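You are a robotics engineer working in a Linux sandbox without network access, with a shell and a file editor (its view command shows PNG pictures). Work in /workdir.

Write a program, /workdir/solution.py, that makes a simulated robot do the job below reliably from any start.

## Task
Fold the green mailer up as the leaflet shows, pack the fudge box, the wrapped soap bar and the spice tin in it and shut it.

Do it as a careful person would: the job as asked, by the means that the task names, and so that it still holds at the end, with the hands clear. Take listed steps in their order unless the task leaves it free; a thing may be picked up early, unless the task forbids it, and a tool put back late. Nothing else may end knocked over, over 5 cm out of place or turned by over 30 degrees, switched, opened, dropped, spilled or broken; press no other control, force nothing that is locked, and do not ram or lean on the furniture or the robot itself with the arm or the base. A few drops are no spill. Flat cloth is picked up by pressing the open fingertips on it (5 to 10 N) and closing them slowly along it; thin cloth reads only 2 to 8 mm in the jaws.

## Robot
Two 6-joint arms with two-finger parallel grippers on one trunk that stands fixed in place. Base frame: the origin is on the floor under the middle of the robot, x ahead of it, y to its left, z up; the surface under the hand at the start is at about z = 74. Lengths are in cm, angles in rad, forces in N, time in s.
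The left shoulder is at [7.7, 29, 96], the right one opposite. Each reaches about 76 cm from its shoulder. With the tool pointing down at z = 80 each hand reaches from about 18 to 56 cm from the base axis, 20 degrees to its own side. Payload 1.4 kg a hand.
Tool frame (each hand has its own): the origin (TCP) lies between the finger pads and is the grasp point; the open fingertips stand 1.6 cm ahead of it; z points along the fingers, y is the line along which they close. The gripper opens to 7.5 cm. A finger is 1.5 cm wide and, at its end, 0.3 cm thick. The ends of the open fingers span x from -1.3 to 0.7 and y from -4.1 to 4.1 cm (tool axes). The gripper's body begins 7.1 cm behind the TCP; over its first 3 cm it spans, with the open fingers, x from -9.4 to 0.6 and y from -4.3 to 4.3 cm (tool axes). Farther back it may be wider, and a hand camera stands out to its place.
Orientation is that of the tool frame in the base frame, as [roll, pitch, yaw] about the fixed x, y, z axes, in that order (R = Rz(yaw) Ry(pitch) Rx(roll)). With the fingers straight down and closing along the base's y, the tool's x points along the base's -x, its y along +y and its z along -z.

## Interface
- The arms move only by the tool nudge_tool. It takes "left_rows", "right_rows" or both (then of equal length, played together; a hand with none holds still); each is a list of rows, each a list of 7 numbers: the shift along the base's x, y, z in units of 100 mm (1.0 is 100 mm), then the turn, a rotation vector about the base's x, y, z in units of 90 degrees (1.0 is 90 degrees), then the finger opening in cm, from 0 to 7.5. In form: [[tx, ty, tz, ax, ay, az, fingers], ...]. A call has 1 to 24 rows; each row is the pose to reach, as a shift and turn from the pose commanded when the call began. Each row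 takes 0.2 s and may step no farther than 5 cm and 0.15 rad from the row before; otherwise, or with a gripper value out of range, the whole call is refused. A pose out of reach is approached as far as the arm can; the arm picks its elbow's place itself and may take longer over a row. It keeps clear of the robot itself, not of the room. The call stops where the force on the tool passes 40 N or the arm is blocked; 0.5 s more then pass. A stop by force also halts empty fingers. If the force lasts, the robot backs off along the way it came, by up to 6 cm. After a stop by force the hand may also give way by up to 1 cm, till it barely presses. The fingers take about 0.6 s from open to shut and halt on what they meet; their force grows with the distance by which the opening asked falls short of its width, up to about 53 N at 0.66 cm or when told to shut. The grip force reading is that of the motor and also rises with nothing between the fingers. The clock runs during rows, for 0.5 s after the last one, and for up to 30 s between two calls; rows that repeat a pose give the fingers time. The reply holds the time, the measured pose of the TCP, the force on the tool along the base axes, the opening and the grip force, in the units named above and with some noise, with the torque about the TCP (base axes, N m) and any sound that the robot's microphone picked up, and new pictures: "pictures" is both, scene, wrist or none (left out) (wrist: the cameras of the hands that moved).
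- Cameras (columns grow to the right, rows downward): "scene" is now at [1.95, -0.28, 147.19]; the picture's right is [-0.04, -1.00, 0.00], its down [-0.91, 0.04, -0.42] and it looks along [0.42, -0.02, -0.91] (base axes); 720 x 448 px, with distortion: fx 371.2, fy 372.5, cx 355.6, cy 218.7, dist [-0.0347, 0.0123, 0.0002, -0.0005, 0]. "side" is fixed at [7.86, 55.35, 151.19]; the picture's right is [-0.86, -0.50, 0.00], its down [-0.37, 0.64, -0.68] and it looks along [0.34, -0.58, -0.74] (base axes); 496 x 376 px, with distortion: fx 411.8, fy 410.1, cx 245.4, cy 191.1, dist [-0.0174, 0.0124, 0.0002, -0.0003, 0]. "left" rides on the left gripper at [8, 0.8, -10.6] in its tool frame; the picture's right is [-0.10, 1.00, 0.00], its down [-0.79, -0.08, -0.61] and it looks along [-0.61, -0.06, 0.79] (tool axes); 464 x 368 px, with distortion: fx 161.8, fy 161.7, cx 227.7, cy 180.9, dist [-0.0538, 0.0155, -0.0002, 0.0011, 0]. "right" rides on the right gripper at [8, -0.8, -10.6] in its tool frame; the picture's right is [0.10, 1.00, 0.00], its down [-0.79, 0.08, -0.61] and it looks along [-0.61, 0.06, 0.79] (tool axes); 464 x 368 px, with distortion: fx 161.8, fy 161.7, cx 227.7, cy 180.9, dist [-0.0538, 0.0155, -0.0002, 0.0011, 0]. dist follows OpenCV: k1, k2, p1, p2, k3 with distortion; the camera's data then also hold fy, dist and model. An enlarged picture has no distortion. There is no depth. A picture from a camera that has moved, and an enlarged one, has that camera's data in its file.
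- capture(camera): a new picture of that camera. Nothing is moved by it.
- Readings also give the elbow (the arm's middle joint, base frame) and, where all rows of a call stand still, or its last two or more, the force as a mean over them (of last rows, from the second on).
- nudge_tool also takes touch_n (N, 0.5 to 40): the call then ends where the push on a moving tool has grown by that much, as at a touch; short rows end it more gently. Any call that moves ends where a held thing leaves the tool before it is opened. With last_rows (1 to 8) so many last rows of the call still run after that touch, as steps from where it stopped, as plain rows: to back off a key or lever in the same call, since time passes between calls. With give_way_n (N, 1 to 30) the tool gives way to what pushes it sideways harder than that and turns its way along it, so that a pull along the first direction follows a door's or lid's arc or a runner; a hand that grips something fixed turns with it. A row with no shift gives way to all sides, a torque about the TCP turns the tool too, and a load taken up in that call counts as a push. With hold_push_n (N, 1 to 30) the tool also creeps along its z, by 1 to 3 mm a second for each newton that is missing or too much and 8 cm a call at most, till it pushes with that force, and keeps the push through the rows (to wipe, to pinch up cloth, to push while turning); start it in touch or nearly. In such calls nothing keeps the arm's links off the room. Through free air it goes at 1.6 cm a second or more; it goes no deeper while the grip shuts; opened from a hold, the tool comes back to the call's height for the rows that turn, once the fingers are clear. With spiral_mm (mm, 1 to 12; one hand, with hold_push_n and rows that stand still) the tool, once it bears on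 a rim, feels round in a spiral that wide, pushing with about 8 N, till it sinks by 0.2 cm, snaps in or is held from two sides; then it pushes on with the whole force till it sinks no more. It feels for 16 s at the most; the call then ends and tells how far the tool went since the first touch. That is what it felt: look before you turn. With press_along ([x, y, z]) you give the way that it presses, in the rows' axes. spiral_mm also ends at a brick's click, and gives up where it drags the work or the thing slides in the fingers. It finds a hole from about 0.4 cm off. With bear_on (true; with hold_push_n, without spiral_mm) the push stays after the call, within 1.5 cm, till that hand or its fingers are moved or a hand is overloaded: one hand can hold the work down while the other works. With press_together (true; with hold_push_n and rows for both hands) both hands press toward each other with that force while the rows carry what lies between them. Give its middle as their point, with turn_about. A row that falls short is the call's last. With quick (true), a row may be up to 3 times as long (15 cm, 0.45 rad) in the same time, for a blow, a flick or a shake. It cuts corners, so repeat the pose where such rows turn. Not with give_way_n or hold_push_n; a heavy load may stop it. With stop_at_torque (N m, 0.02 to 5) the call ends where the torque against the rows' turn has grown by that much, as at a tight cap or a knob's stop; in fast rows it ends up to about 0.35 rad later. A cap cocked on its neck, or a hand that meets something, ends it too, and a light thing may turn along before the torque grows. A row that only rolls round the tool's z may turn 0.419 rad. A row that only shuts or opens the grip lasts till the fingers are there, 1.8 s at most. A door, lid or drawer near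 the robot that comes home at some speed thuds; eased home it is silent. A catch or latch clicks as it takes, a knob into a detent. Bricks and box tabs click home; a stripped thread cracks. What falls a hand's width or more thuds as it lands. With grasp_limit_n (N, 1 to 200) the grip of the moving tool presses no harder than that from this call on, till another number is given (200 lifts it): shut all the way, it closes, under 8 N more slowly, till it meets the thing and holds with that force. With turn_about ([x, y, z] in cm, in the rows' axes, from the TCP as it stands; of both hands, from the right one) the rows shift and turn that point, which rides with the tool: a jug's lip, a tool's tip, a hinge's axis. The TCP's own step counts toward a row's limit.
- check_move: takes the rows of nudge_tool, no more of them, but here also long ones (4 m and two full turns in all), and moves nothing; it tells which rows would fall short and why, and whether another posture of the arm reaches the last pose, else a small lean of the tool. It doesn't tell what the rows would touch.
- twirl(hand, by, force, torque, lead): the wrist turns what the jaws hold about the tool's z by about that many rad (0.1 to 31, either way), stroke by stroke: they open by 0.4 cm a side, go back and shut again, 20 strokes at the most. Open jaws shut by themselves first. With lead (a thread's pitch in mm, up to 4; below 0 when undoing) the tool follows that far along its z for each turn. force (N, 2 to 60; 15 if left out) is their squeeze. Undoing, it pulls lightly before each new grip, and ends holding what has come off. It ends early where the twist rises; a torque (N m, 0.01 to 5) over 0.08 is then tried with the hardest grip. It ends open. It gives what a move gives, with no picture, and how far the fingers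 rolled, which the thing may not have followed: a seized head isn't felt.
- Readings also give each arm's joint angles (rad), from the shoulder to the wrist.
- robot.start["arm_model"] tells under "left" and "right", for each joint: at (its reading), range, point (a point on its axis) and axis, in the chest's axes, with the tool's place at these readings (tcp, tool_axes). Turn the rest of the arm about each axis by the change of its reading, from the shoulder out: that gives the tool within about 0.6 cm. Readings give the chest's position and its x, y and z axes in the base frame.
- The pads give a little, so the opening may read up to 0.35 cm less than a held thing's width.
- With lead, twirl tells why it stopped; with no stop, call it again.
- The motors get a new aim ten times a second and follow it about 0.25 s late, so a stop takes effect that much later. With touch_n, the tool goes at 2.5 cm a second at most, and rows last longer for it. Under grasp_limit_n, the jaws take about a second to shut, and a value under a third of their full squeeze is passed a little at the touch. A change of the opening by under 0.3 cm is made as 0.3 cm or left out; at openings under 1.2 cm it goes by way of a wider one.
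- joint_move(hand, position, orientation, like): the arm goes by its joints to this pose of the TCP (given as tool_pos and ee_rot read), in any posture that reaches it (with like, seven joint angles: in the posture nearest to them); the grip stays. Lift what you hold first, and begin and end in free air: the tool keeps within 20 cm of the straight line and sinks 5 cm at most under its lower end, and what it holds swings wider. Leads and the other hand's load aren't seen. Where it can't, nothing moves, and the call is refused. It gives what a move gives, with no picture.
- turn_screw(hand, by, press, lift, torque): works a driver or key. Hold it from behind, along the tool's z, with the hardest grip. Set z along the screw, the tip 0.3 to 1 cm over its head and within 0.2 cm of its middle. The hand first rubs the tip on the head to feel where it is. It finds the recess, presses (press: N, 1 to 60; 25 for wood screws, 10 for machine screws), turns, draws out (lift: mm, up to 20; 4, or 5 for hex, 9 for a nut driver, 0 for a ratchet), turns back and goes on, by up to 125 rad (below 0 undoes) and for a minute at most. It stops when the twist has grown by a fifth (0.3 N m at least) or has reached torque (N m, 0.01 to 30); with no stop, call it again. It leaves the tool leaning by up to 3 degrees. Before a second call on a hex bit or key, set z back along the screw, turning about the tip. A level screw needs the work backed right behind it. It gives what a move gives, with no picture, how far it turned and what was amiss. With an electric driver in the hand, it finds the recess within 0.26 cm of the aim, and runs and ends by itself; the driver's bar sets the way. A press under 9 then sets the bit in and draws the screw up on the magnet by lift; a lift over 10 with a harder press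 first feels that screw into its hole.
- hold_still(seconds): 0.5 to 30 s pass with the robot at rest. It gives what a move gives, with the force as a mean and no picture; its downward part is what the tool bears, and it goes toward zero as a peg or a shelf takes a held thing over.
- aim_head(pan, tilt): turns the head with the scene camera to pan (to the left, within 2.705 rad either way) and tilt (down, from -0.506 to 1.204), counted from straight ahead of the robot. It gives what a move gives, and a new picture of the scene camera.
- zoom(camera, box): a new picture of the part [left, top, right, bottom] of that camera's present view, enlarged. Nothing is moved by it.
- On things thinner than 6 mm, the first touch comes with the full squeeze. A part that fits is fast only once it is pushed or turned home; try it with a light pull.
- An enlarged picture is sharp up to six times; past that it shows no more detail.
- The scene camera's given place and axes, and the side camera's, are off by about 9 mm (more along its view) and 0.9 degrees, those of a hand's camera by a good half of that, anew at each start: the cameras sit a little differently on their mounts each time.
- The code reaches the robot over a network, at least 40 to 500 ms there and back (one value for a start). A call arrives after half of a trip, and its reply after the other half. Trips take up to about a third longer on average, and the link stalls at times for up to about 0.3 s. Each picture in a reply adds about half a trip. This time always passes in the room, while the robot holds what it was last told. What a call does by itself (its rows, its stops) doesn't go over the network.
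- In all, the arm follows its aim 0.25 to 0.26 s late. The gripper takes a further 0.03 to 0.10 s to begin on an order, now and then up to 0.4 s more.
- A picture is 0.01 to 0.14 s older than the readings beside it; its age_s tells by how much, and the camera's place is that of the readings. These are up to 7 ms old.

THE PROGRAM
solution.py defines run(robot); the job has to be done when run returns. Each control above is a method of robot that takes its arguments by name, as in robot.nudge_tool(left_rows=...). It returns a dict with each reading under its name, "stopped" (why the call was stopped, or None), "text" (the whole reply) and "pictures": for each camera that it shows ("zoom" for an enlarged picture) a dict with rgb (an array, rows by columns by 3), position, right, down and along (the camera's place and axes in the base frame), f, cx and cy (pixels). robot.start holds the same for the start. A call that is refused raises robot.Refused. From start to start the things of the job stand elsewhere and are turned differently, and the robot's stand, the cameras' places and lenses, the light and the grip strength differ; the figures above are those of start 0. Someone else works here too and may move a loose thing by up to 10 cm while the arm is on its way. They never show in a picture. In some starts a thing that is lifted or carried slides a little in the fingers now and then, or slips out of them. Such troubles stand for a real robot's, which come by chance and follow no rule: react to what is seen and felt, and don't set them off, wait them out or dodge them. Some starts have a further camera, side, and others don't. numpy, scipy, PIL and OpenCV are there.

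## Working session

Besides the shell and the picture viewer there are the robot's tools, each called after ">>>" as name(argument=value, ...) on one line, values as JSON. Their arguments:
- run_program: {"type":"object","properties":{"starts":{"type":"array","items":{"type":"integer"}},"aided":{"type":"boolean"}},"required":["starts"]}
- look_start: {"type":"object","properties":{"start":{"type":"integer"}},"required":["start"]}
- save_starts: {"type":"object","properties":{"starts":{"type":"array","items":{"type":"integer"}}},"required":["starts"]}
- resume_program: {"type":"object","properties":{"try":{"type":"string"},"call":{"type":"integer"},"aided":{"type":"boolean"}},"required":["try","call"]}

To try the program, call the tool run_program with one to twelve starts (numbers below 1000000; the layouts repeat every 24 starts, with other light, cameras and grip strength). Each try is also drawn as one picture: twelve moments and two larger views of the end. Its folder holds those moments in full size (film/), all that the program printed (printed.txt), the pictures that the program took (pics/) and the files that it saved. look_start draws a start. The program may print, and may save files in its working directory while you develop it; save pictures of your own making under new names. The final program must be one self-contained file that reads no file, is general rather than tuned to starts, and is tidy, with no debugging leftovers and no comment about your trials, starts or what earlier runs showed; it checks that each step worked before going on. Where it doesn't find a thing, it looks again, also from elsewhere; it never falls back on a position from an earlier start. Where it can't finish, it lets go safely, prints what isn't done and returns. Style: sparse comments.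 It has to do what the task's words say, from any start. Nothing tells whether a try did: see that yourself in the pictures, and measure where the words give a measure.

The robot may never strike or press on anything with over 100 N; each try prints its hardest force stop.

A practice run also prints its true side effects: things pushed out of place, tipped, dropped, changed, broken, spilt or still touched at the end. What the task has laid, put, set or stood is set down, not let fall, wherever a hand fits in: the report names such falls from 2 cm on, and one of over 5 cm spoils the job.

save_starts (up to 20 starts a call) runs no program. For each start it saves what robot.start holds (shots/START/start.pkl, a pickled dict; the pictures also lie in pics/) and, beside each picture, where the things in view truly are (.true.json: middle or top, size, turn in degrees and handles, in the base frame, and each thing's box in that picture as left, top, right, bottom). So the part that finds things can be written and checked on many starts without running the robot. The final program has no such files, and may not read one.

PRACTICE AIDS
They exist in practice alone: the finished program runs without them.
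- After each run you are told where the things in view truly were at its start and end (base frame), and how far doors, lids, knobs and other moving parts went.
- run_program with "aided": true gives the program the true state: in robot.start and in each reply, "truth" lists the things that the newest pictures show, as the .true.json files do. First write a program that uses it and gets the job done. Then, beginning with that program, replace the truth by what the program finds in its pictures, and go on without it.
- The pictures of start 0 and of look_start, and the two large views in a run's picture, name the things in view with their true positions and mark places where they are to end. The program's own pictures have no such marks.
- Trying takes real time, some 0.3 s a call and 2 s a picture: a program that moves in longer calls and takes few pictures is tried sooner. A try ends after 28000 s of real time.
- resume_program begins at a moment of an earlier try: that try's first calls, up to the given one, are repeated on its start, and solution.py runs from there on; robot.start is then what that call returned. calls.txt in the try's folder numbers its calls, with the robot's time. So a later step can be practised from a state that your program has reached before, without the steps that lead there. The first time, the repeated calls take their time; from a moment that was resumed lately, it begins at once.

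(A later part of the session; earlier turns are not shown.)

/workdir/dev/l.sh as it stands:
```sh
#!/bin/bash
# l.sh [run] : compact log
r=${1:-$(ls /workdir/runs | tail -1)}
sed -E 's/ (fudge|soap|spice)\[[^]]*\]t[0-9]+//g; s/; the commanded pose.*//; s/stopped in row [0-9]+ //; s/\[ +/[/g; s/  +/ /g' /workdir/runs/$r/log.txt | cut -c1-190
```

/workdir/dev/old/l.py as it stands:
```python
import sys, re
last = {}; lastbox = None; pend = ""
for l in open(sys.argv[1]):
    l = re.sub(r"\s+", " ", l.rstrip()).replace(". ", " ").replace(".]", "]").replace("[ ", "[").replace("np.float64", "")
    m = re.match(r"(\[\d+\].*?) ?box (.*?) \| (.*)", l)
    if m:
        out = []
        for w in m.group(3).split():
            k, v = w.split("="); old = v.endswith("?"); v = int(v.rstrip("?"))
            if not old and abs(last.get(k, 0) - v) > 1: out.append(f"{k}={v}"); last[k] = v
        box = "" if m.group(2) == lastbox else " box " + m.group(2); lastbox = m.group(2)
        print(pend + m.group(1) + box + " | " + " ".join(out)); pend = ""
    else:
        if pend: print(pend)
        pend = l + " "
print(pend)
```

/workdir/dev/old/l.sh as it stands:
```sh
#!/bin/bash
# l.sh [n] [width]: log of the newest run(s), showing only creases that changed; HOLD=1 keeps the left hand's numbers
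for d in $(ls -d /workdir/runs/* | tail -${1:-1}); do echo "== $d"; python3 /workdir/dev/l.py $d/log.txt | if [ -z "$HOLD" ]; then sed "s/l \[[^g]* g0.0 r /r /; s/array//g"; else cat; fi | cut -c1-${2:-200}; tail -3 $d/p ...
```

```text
truly, at the start (base frame, cm): green mailer middle [47.5, -6.1, 74.1], turned -122.0 degrees; fudge box middle [38.4, -37.1, 75.0], turned -124.0 degrees; green mailer inside top [47.9, -6.3, 74.3], turned -122.0 degrees; wrapped soap bar middle [54.5, -35.0, 75.0], turned -76.0 degrees; spice tin middle [50.7, 26.0, 75.0], turned -77.0 degrees; green mailer front wall middle [40.2, -1.5, 74.1], turned to 0.0 degrees (shut 90.0, open 0.0); green mailer right front ear middle [33.9, -11.7, 74.1], turned to -0.0 degrees (shut 90.0, open 0.0); green mailer right inner wall middle [37.1, -22.7, 74.1], turned to 0.0 degrees (shut 90.0, open 0.0); green mailer right wall top middle [38.9, -19.9, 74.1], turned to 0.0 degrees (shut 90.0, open 0.0); green mailer left front ear middle [46.6, 8.6, 74.1], turned to -0.0 degrees (shut 90.0, open 0.0); green mailer right outer wall middle [40.7, -17.0, 74.1], turned to -0.0 degrees (shut 90.0, open 0.0); green mailer right back ear middle [48.4, -20.8, 74.1], turned to 0.0 degrees (shut 90.0, open 0.0); green mailer left outer wall middle [54.4, 4.9, 74.1], turned to -0.0 degrees (shut 90.0, open 0.0); green mailer left wall top middle [56.2, 7.7, 74.1], turned to 0.0 degrees (shut 90.0, open 0.0); green mailer right lid wing middle [56.4, -24.5, 74.1], turned to 0.0 degrees (shut 90.0, open 0.0); green mailer left inner wall middle [57.9, 10.6, 74.1], turned to 0.0 degrees (shut 90.0, open 0.0)
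truly, at the end (base frame, cm): green mailer middle [43.5, -0.3, 74.1], turned -88.0 degrees; fudge box middle [42.8, -6.0, 75.3], turned -178.0 degrees; green mailer inside top [43.9, -0.3, 74.3], turned -88.0 degrees; wrapped soap bar middle [42.9, 4.4, 75.3], turned 4.0 degrees; spice tin middle [43.0, -0.8, 75.3], turned -166.0 degrees; green mailer right wall top middle [43.9, -9.9, 80.2], turned to 92.8 degrees (shut 90.0, open 0.0); green mailer right front ear middle [40.7, -10.0, 77.1], turned to 89.5 degrees (shut 90.0, open 0.0); green mailer left wall top middle [43.2, 9.2, 80.2], turned to 92.4 degrees (shut 90.0, open 0.0); green mailer left front ear middle [40.0, 9.1, 77.1], turned to 89.5 degrees (shut 90.0, open 0.0); green mailer right outer wall middle [43.9, -10.2, 77.2], turned to 89.6 degrees (shut 90.0, open 0.0); green mailer left outer wall middle [43.2, 9.5, 77.2], turned to 89.6 degrees (shut 90.0, open 0.0); green mailer right inner wall middle [43.8, -9.5, 77.2], turned to 86.5 degrees (shut 90.0, open 0.0); green mailer right lid wing middle [43.9, -9.1, 77.8], turned to 89.0 degrees (shut 90.0, open 0.0); green mailer left inner wall middle [43.2, 8.8, 77.2], turned to 86.9 degrees (shut 90.0, open 0.0); green mailer left lid wing middle [43.3, 8.4, 77.8], turned to 89.0 degrees (shut 90.0, open 0.0); green mailer right back ear middle [46.9, -9.8, 77.0], turned to 89.5 degrees (shut 90.0, open 0.0)
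truly, parts that move: green mailer front wall turns from 90 (shut) to 0 (open) degrees: 0 at the start, 0 to 160.8 on the way, 89.2 at the end; green mailer right front ear turns from 90 (shut) to 0 (open) degrees: -0 at the start, -76.6 to 172 on the way, 89.5 at the end; green mailer right inner wall turns from 90 (shut) to 0 (open) degrees: 0 at the start, 0 to 136.6 on the way, 86.5 at the end; green mailer right wall top turns from 90 (shut) to 0 (open) degrees: 0 at the start, -1.8 to 94.9 on the way, 92.8 at the end; green mailer left front ear turns from 90 (shut) to 0 (open) degrees: -0 at the start, -76.6 to 172 on the way, 89.5 at the end; green mailer right outer wall turns from 90 (shut) to 0 (open) degrees: -0 at the start, -0.7 to 91.5 on the way, 89.6 at the end; green mailer right back ear turns from 90 (shut) to 0 (open) degrees: 0 at the start, -24 to 159.6 on the way, 89.5 at the end; green mailer left outer wall turns from 90 (shut) to 0 (open) degrees: -0 at the start, -1 to 98.7 on the way, 89.6 at the end
FINISHED
steps 1 2 3 4 5 6 7 8 9 11 12 13 14 15 16 18 19 20 21 t 1138

start 472: the program ran to its end; ended at 1071 s after 519 calls; force stops 0; side effects: none; picture: runs/126_start472/film.png
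truly, at the start (base frame, cm): green mailer middle [45.7, 3.8, 74.1], turned -107.0 degrees; fudge box middle [41.2, -24.7, 75.0], turned -110.0 degrees; green mailer inside top [46.1, 3.7, 74.3], turned -107.0 degrees; wrapped soap bar middle [55.7, -21.7, 75.0], turned -106.0 degrees; spice tin middle [50.0, 40.9, 75.0], turned -101.0 degrees; green mailer left front ear middle [40.9, 17.8, 74.1], turned to -0.0 degrees (shut 90.0, open 0.0); green mailer front wall middle [37.4, 6.3, 74.1], turned to 0.0 degrees (shut 90.0, open 0.0); green mailer left outer wall middle [49.3, 16.2, 74.1], turned to -0.0 degrees (shut 90.0, open 0.0); green mailer left wall top middle [50.3, 19.5, 74.1], turned to 0.0 degrees (shut 90.0, open 0.0); green mailer right front ear middle [34.1, -5.2, 74.1], turned to -0.0 degrees (shut 90.0, open 0.0); green mailer left inner wall middle [51.3, 22.7, 74.1], turned to 0.0 degrees (shut 90.0, open 0.0); green mailer right outer wall middle [42.0, -8.5, 74.1], turned to -0.0 degrees (shut 90.0, open 0.0); green mailer left back ear middle [57.3, 12.9, 74.1], turned to 0.0 degrees (shut 90.0, open 0.0); green mailer back wall middle [54.0, 1.4, 74.1], turned to -0.0 degrees (shut 90.0, open 0.0); green mailer right wall top middle [41.0, -11.8, 74.1], turned to 0.0 degrees (shut 90.0, open 0.0); green mailer right inner wall middle [40.1, -15.0, 74.1], turned to 0.0 degrees (shut 90.0, open 0.0)
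truly, at the end (base frame, cm): green mailer middle [42.5, 3.6, 74.1], turned -92.0 degrees; fudge box middle [42.3, -1.7, 75.3], turned -180.0 degrees; green mailer inside top [42.9, 3.6, 74.3], turned -92.0 degrees; wrapped soap bar middle [41.9, 8.5, 75.3], turned -179.0 degrees; spice tin middle [42.4, 3.6, 75.3], turned 168.0 degrees; green mailer left wall top middle [42.8, 13.1, 80.2], turned to 92.4 degrees (shut 90.0, open 0.0); green mailer left front ear middle [39.6, 13.2, 77.1], turned to 89.5 degrees (shut 90.0, open 0.0); green mailer left outer wall middle [42.8, 13.4, 77.2], turned to 89.6 degrees (shut 90.0, open 0.0); green mailer left inner wall middle [42.8, 12.7, 77.2], turned to 86.9 degrees (shut 90.0, open 0.0); green mailer left lid wing middle [42.9, 12.3, 77.8], turned to 89.0 degrees (shut 90.0, open 0.0); green mailer left back ear middle [45.9, 13.0, 77.0], turned to 89.5 degrees (shut 90.0, open 0.0); green mailer right wall top middle [42.3, -5.9, 80.2], turned to 92.1 degrees (shut 90.0, open 0.0); green mailer right outer wall middle [42.3, -6.3, 77.2], turned to 89.6 degrees (shut 90.0, open 0.0); green mailer right inner wall middle [42.3, -5.6, 77.2], turned to 87.2 degrees (shut 90.0, open 0.0); green mailer right lid wing middle [42.3, -5.2, 77.8], turned to 89.0 degrees (shut 90.0, open 0.0); green mailer front wall middle [36.9, 3.7, 77.2], turned to 89.2 degrees (shut 90.0, open 0.0)
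truly, parts that move: green mailer left front ear turns from 90 (shut) to 0 (open) degrees: -0 at the start, -77.2 to 172 on the way, 89.5 at the end; green mailer front wall turns from 90 (shut) to 0 (open) degrees: 0 at the start, 0 to 161 on the way, 89.2 at the end; green mailer left outer wall turns from 90 (shut) to 0 (open) degrees: -0 at the start, -3.7 to 91.7 on the way, 89.6 at the end; green mailer left wall top turns from 90 (shut) to 0 (open) degrees: 0 at the start, -1.7 to 94.8 on the way, 92.4 at the end; green mailer right front ear turns from 90 (shut) to 0 (open) degrees: -0 at the start, -77.2 to 172 on the way, 89.5 at the end; green mailer left inner wall turns from 90 (shut) to 0 (open) degrees: 0 at the start, 0 to 136 on the way, 86.9 at the end; green mailer right outer wall turns from 90 (shut) to 0 (open) degrees: -0 at the start, -4.9 to 98.3 on the way, 89.6 at the end; green mailer left back ear turns from 90 (shut) to 0 (open) degrees: 0 at the start, -25 to 159.8 on the way, 89.5 at the end
FINISHED
steps 1 2 3 4 5 6 7 8 9 11 12 13 14 15 16 18 19 20 21 t 1071

start 474: the program ran to its end; ended at 1153 s after 541 calls; force stops 0; side effects: none; picture: runs/126_start474/film.png
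truly, at the start (base frame, cm): green mailer middle [39.8, -7.0, 74.1], turned -65.0 degrees; fudge box middle [34.7, -40.3, 75.0], turned -102.0 degrees; green mailer inside top [40.2, -6.8, 74.3], turned -65.0 degrees; wrapped soap bar middle [46.1, -44.0, 75.0], turned -94.0 degrees; spice tin middle [44.9, 22.7, 75.0], turned -115.0 degrees; green mailer left front ear middle [27.0, 0.2, 74.1], turned to -0.0 degrees (shut 90.0, open 0.0); green mailer left outer wall middle [34.3, 4.7, 74.1], turned to -0.0 degrees (shut 90.0, open 0.0); green mailer left wall top middle [32.9, 7.7, 74.1], turned to 0.0 degrees (shut 90.0, open 0.0); green mailer left inner wall middle [31.4, 10.8, 74.1], turned to 0.0 degrees (shut 90.0, open 0.0); green mailer front wall middle [32.0, -10.7, 74.1], turned to 0.0 degrees (shut 90.0, open 0.0); green mailer left back ear middle [42.4, 7.5, 74.1], turned to 0.0 degrees (shut 90.0, open 0.0); green mailer right front ear middle [37.2, -21.5, 74.1], turned to -0.0 degrees (shut 90.0, open 0.0); green mailer back wall middle [47.7, -3.2, 74.1], turned to -0.0 degrees (shut 90.0, open 0.0); green mailer left lid wing middle [50.8, 10.3, 74.1], turned to 0.0 degrees (shut 90.0, open 0.0); green mailer right wall top middle [46.8, -21.7, 74.1], turned to 0.0 degrees (shut 90.0, open 0.0); green mailer right outer wall middle [45.4, -18.6, 74.1], turned to -0.0 degrees (shut 90.0, open 0.0)
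truly, at the end (base frame, cm): green mailer middle [39.8, -0.2, 74.1], turned -90.0 degrees; fudge box middle [39.8, -5.5, 75.3], turned 180.0 degrees; green mailer inside top [40.2, -0.2, 74.3], turned -90.0 degrees; wrapped soap bar middle [39.7, 4.8, 75.3], turned 3.0 degrees; spice tin middle [40.0, -0.2, 75.3], turned 163.0 degrees; green mailer right wall top middle [39.9, -9.7, 80.2], turned to 92.3 degrees (shut 90.0, open 0.0); green mailer left wall top middle [39.7, 9.3, 80.2], turned to 92.2 degrees (shut 90.0, open 0.0); green mailer right front ear middle [36.7, -9.8, 77.1], turned to 89.5 degrees (shut 90.0, open 0.0); green mailer left front ear middle [36.5, 9.3, 77.1], turned to 89.5 degrees (shut 90.0, open 0.0); green mailer right outer wall middle [39.9, -10.1, 77.2], turned to 89.6 degrees (shut 90.0, open 0.0); green mailer left outer wall middle [39.7, 9.6, 77.2], turned to 89.6 degrees (shut 90.0, open 0.0); green mailer right inner wall middle [39.8, -9.4, 77.2], turned to 87.1 degrees (shut 90.0, open 0.0); green mailer right lid wing middle [39.9, -9.0, 77.8], turned to 89.0 degrees (shut 90.0, open 0.0); green mailer left inner wall middle [39.7, 8.9, 77.2], turned to 87.1 degrees (shut 90.0, open 0.0); green mailer left lid wing middle [39.8, 8.5, 77.8], turned to 89.0 degrees (shut 90.0, open 0.0); green mailer right back ear middle [42.9, -9.7, 77.0], turned to 89.5 degrees (shut 90.0, open 0.0)
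truly, parts that move: green mailer left front ear turns from 90 (shut) to 0 (open) degrees: -0 at the start, -77.8 to 172 on the way, 89.5 at the end; green mailer left outer wall turns from 90 (shut) to 0 (open) degrees: -0 at the start, -5 to 91.3 on the way, 89.6 at the end; green mailer left wall top turns from 90 (shut) to 0 (open) degrees: 0 at the start, -1.9 to 94.6 on the way, 92.2 at the end; green mailer left inner wall turns from 90 (shut) to 0 (open) degrees: 0 at the start, 0 to 136.3 on the way, 87.1 at the end; green mailer front wall turns from 90 (shut) to 0 (open) degrees: 0 at the start, 0 to 161.1 on the way, 89.2 at the end; green mailer left back ear turns from 90 (shut) to 0 (open) degrees: 0 at the start, -25.2 to 156.8 on the way, 89.5 at the end; green mailer right front ear turns from 90 (shut) to 0 (open) degrees: -0 at the start, -77.8 to 172 on the way, 89.5 at the end; green mailer back wall turns from 90 (shut) to 0 (open) degrees: -0 at the start, -0 to 148.3 on the way, 91.2 at the end
roll_side was stopped: stopped in row 5 (left hand): the arm was blocked (hand on something outside); the commanded pose is now the measured one
pack was stopped: the good isn't in the fingers
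FINISHED
steps 1 2 3 4 5 6 7 8 9 11 12 13 14 14 15 16 18 19 20 21 t 1153

start 479: the program ran to its end; ended at 1029 s after 531 calls; force stops 0; side effects: none; picture: runs/126_start479/film.png
truly, at the start (base frame, cm): green mailer middle [34.1, -9.7, 74.1], turned -107.0 degrees; fudge box middle [31.2, -40.6, 75.0], turned -68.0 degrees; green mailer inside top [34.5, -9.8, 74.3], turned -107.0 degrees; wrapped soap bar middle [43.0, -43.3, 75.0], turned -102.0 degrees; spice tin middle [36.6, 20.2, 75.0], turned -127.0 degrees; green mailer left front ear middle [29.4, 4.3, 74.1], turned to -0.0 degrees (shut 90.0, open 0.0); green mailer front wall middle [25.8, -7.2, 74.1], turned to 0.0 degrees (shut 90.0, open 0.0); green mailer left outer wall middle [37.8, 2.7, 74.1], turned to -0.0 degrees (shut 90.0, open 0.0); green mailer right inner wall middle [28.4, -28.5, 74.1], turned to 0.0 degrees (shut 90.0, open 0.0); green mailer left wall top middle [38.8, 5.9, 74.1], turned to 0.0 degrees (shut 90.0, open 0.0); green mailer right wall top middle [29.4, -25.3, 74.1], turned to 0.0 degrees (shut 90.0, open 0.0); green mailer right outer wall middle [30.4, -22.0, 74.1], turned to -0.0 degrees (shut 90.0, open 0.0); green mailer right back ear middle [38.8, -23.7, 74.1], turned to 0.0 degrees (shut 90.0, open 0.0); green mailer left inner wall middle [39.8, 9.1, 74.1], turned to 0.0 degrees (shut 90.0, open 0.0); green mailer right front ear middle [22.4, -18.7, 74.1], turned to -0.0 degrees (shut 90.0, open 0.0); green mailer left back ear middle [45.8, -0.7, 74.1], turned to 0.0 degrees (shut 90.0, open 0.0)
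truly, at the end (base frame, cm): green mailer middle [39.3, -0.4, 74.1], turned -86.0 degrees; fudge box middle [39.8, -6.0, 75.3], turned 5.0 degrees; green mailer inside top [39.7, -0.4, 74.3], turned -86.0 degrees; wrapped soap bar middle [38.7, 4.2, 75.3], turned 7.0 degrees; spice tin middle [39.7, -0.6, 75.3], turned 147.0 degrees; green mailer left wall top middle [38.6, 9.1, 80.2], turned to 92.5 degrees (shut 90.0, open 0.0); green mailer right wall top middle [40.1, -9.9, 80.2], turned to 92.3 degrees (shut 90.0, open 0.0); green mailer right front ear middle [36.9, -10.2, 77.1], turned to 89.5 degrees (shut 90.0, open 0.0); green mailer left front ear middle [35.4, 8.8, 77.1], turned to 89.5 degrees (shut 90.0, open 0.0); green mailer left outer wall middle [38.6, 9.4, 77.2], turned to 89.6 degrees (shut 90.0, open 0.0); green mailer right outer wall middle [40.1, -10.3, 77.2], turned to 89.6 degrees (shut 90.0, open 0.0); green mailer left inner wall middle [38.7, 8.7, 77.2], turned to 86.8 degrees (shut 90.0, open 0.0); green mailer left lid wing middle [38.7, 8.3, 77.8], turned to 89.0 degrees (shut 90.0, open 0.0); green mailer right inner wall middle [40.0, -9.5, 77.2], turned to 87.0 degrees (shut 90.0, open 0.0); green mailer right lid wing middle [40.1, -9.1, 77.8], turned to 89.0 degrees (shut 90.0, open 0.0); green mailer left back ear middle [41.7, 9.3, 77.0], turned to 89.5 degrees (shut 90.0, open 0.0)
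truly, parts that move: green mailer left front ear turns from 90 (shut) to 0 (open) degrees: -0 at the start, -76.7 to 172 on the way, 89.5 at the end; green mailer front wall turns from 90 (shut) to 0 (open) degrees: 0 at the start, 0 to 160.8 on the way, 89.1 at the end; green mailer left outer wall turns from 90 (shut) to 0 (open) degrees: -0 at the start, -6.6 to 92.3 on the way, 89.6 at the end; green mailer right inner wall turns from 90 (shut) to 0 (open) degrees: 0 at the start, 0 to 135 on the way, 87 at the end; green mailer left wall top turns from 90 (shut) to 0 (open) degrees: 0 at the start, -1.7 to 94.8 on the way, 92.5 at the end; green mailer right wall top turns from 90 (shut) to 0 (open) degrees: 0 at the start, -1.7 to 95 on the way, 92.3 at the end; green mailer right outer wall turns from 90 (shut) to 0 (open) degrees: -0 at the start, -4.7 to 96.4 on the way, 89.6 at the end; green mailer right back ear turns from 90 (shut) to 0 (open) degrees: 0 at the start, -23.9 to 158 on the way, 89.5 at the end
FINISHED
steps 1 2 3 4 5 6 7 8 9 11 12 13 14 15 16 18 19 20 21 t 1029
```

```bash
cd /workdir; dev/l.sh 126_start459 | tail -60
```

```text
 [475] l[9.7 3. 12.1] d[-0. 0.2 0.4] g0.2 r[11.1 5.6 12.6] d[0.2 0.2 0.3] g0.2 | LW=71
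 [476] l[9.6 3. 12.1] d[0.1 0.2 0.4] g3.0 r[11.1 5.6 12.6] d[0.2 0.3 0.3] g3.0 | 
 [477] l[12.2 -2.5 12.3] d[-0.1 0.1 0.2] g3.0 r[17.5 6.3 12.9] d[-0.3 -0.4 0. ] g3.0 | 
LOOK[479] (41.8,0.2,3) s0.82 left right front=89 back=89 LW=68
== 19 bend_wing ('right',) call 479 t 934
 [481] l[11.7 -1.5 12.4] d[-0.2 0.3 0.6] g6.0 r[16.4 5.9 12.4] d[0.1 -0.1 0. ] g6.0 | 
 [482] l[9.5 3.3 12.9] d[0.1 0.2 0.1] g6.0 r[11.3 5.6 11.7] d[0.1 0.2 0.7] g6.0 | 
 [483] l[9.6 3.3 12.8] d[0. 0.1 0.2] g0.2 r[11.3 6. 11.7] d[0.2 -0.2 0.7] g0.2 | LW=67
 [485] l[10.5 3.9 12.9] d[-0.1 0. 0.1] g0.2 r[7. 3.5 12.2] d[-0.2 0.3 0.3] g0.2 | box(41.5,0.1,1) LW=49 RW=129
 [486] l[9.5 3.2 12.9] d[0.2 0.3 0.1] g0.2 r[9.9 3.2 12.1] d[-0.2 -0. 0.4] g0.2 | box(41.5,-0.2,2) LW=69 RW=69
 [487] l[9.6 3.3 12.8] d[0. 0.2 0.1] g3.0 r[9.7 3.2 12.3] d[0. -0. 0.2] g3.0 | 
 [488] l[12.1 -2.3 13. ] d[-0.2 0.2 0.1] g3.0 r[11.8 -2.2 12.6] d[0.2 -0.1 0. ] g3.0 | 
LOOK[490] (41.7,0.0,3) s0.84 left right front=89 back=89 LW=68 RW=68
== 20 bend_flap ('right',) call 490 t 969
 [491] r[1.1 5.7 25.6] d[0.4 -0.1 -0.4] g7.5 | box(41.7,-0.1,3) hinge[5.9 17.2] rear[9.2 26.9] front[2.2 24.3]
 [492] r[1.4 6. 20.4] d[0.1 0.1 -0.2] g7.5 | hinge[5.9 17.2] rear[9.6 21.4] front[2.4 19.3]
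 [493] r[1. 5.9 20.4] d[0.5 0. -0.2] g0.2 | box(43.6,-0.1,3) lid=6 flap=5 hinge[6.2 17.3] rear[6. 20.4] front[5.8 20.3]
 [494] r[1.5 7.4 17.1] d[0. 0.1 -0.2] g0.2 | lid=1 flap=81 hinge[7.6 17.2] rear[7.4 17.2] front[7.4 16.9]
 [495] r[1.4 6.9 16. ] d[0.1 0.1 -1. ] g2.2 | hinge[7.2 17.2] rear[7. 17.1] front[6.8 14.9]
 [496] r[1.5 7. 15.5] d[0. 0.1 -1. ] g3.0 | hinge[7.3 17.2] rear[7.1 17. ] front[6.8 14. ]
 [497] r[1.5 -1.9 19.9] d[0. -0. 0.1] g7.0 | flap=45 hinge[7.2 17.2] rear[0.6 22.4] front[-4.4 17.5]
LOOK[499] (43.7,-0.0,4) s0.79 left right front=89 back=89 lid=5 flap=43 LW=67 RW=68
== 20 bend_flap ('right',) call 499 t 993
 [500] r[1.5 1.6 21.1] d[-0. 0.2 0.6] g7.5 | hinge[5.2 17.2] rear[3.4 24.4] front[-0.2 17.8]
 [501] r[1.7 4.7 19.5] d[-0.2 -0.2 -0.3] g7.5 | hinge[5.2 17.2] rear[6.8 22.6] front[2.6 16.4]
 [502] r[1.5 3. 19.4] d[0. -0.1 0. ] g0.2 | hinge[4.9 17.2] rear[3.1 19.5] front[3. 19.3]
 [503] r[1.4 7.4 16.8] d[0.1 0.1 0. ] g0.2 | base=13 lid=-3 flap=99 hinge[10.3 16.5] rear[7.4 16.9] front[7.4 16.7]
 [504] r[1.6 6.4 13.3] d[-0.1 0.6 1.7] g2.2 | flap=143 hinge[9.5 16.8] rear[6.6 14.4] front[6.2 12.2]
 [505] r[1.5 -1.8 19.8] d[0. -0.1 0.2] g7.0 | base=0 lid=1 flap=74 hinge[5.8 17.2] rear[0.7 22.3] front[-4.3 17.3]
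LOOK[507] (43.7,-0.0,4) s0.79 left right front=89 back=89 flap=74 LW=67 RW=68
== 21 close_lid ('right',) call 507 t 1015
 [508] l[18.1 5.1 14.9] d[-0.1 -0.3 -0.1] g4.5 r[17.8 5.2 14.9] d[0.2 -0.3 -0.1] g4.6 | 
 [509] l[14. 4. 12.5] d[0. 0.8 0.5] g4.5 r[13.7 4.1 12. ] d[0.3 0.7 1. ] g4.6 | 
 [510] l[13.9 5. 12.7] d[0.1 -0.2 0.3] g4.5 r[13.8 5.3 13.3] d[0.2 -0.5 -0.3] g4.6 | 
 [511] l[13.9 4.7 12.8] d[0.1 0.1 0.2] g4.5 r[14.1 4.9 13.3] d[-0.1 -0.1 -0.2] g4.6 | 
 [512] l[6.6 4.9 12.3] d[-0.5 -0.2 0.8] g2.1 r[6.7 4.8 12.5] d[-0.6 -0.1 0.6] g2.1 | LW=143 RW=138 hinge[5.8 17.2] rear[3.8 12.5] front[5.9 12.5]
 [513] l[6.7 -0.1 9.3] d[-0.6 -0. 0.6] g2.1 r[6.5 -0.4 9.4] d[-0.4 0.2 0.5] g2.1 | box(43.0,0.2,3) back=91 lid=48
 [514] r[18.1 -0.5 10.9] d[-0.1 -0.2 0.3] g3.6 | RW=88 hinge[-3.2 13.7] rear[-1.7 9.5] front[0.7 12.2]
LOOK[515] (42.9,0.2,3) s0.83 left right front=89 back=89 lid=50 flap=70 LW=86 RW=84 ERR LW:86/144
 [517] r[2.6 -3.3 16.2] d[0. -0.1 0.2] g7.5 | hinge[-2.5 13.7] rear[0.4 16.9] front[-6.9 15.5]
 [518] r[2.1 -2.9 12.1] d[-0.6 0.2 0.5] g7.5 | hinge[-2.5 13.7] rear[0.9 12.7] front[-6.6 11.5]
 [519] r[1.7 -0.5 9.8] d[-0.2 -0.2 -0.1] g5.8 l[6.1 0.4 9.4] d[-0.3 0.2 0.5] g2.1 | box(43.2,0.1,4) flap=114 hinge[-2.5 13.5] rear[2.4 9.8] front[-3.4 9.8]
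LOOK[520] (43.1,0.2,5) s0.81 left right front=89 back=89 lid=44 flap=75 LW=88 RW=84 ERR flap:75/114 LW:88/145
 [521] r[1.5 -0.7 9.5] d[-0. 0.1 -0.2] g5.9 | hinge[-2.8 13.4] rear[2.3 9.5] front[-3.7 9.5]
 [522] l[17.8 -0.6 11.3] d[0.2 -0.1 -0.1] g3.6 | flap=130 LW=88 hinge[-2.5 13.8] rear[2.3 9.7] front[-2.7 9.6]
 [523] r[1.3 -0.1 9. ] d[0.2 -0.5 -0. ] g5.6 | hinge[-2.6 13.7] rear[2.7 9.2] front[-2.9 8.8]
LOOK[524] (42.9,0.3,5) s0.75 left right front=89 back=89 lid=38 flap=75 LW=89 RW=88 ERR lid:38/46 flap:75/129
 [525] r[1.5 -0.9 8.1] d[-0. -0.5 0.2] g5.2 | box(42.3,-0.1,4) lid=54 flap=134 hinge[-4.2 12.4] rear[1.6 8.8] front[-3.4 7.5]
LOOK[526] (42.2,0.0,5) s0.65 left right front=89 back=89 lid=40 flap=74 LW=90 RW=83 ERR lid:40/54 flap:74/134
 [527] r[1.6 -1.7 7.2] d[-0.1 -0.4 0.1] g4.5 | box(40.9,-0.5,4) lid=64 flap=141 hinge[-5.8 10.9] rear[0.3 8.2] front[-3.7 6.2]
LOOK[528] (40.8,-0.4,5) s0.58 left right front=89 back=89 lid=53 flap=74 LW=89 RW=88 ERR lid:53/64 flap:74/141
 [529] r[1.2 -1. 7.7] d[0.3 -1.8 -0.5] g4.8 | box(40.3,-0.4,3) lid=58 flap=138 hinge[-4.4 11.9] rear[1.2 8.4] front[-3.3 7.1]
 [530] r[1.3 -2.3 7.4] d[0.2 -2.2 -0.3] g7.5 | lid=62 flap=105 hinge[-4.9 11.1] rear[1.4 7.9] front[-6.1 6.9]
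 [531] r[1.3 -2.9 6.2] d[0.2 -2.2 -0. ] g7.5 | lid=86 flap=93 hinge[-6. 6.7] rear[0.9 6.3] front[-6.6 6.1]
 [532] r[1.7 -4. 20.1] d[-0.2 -0.6 0.3] g7.5 | box(40.0,-0.5,2) lid=83 flap=96 hinge[-6.3 7.4] rear[-0.2 20.1] front[-7.7 20. ]
LOOK[534] (39.9,-0.4,2) s0.80 left right front=89 back=89 lid=87 flap=114 LW=72 RW=69 ERR LW:72/89 RW:69/89
 [535] r[16.5 -0.1 18.6] d[-0.5 0.1 0.4] g0.0 | hinge[-5.3 7.4] rear[-0.1 18.6] front[-0.1 18.6]
SIDE lid 92/83 flap 115/96
PRINT FINISHED
PRINT steps 1 2 3 4 5 6 7 8 9 11 12 13 14 15 16 16 18 19 20 20 21 t 1086
```

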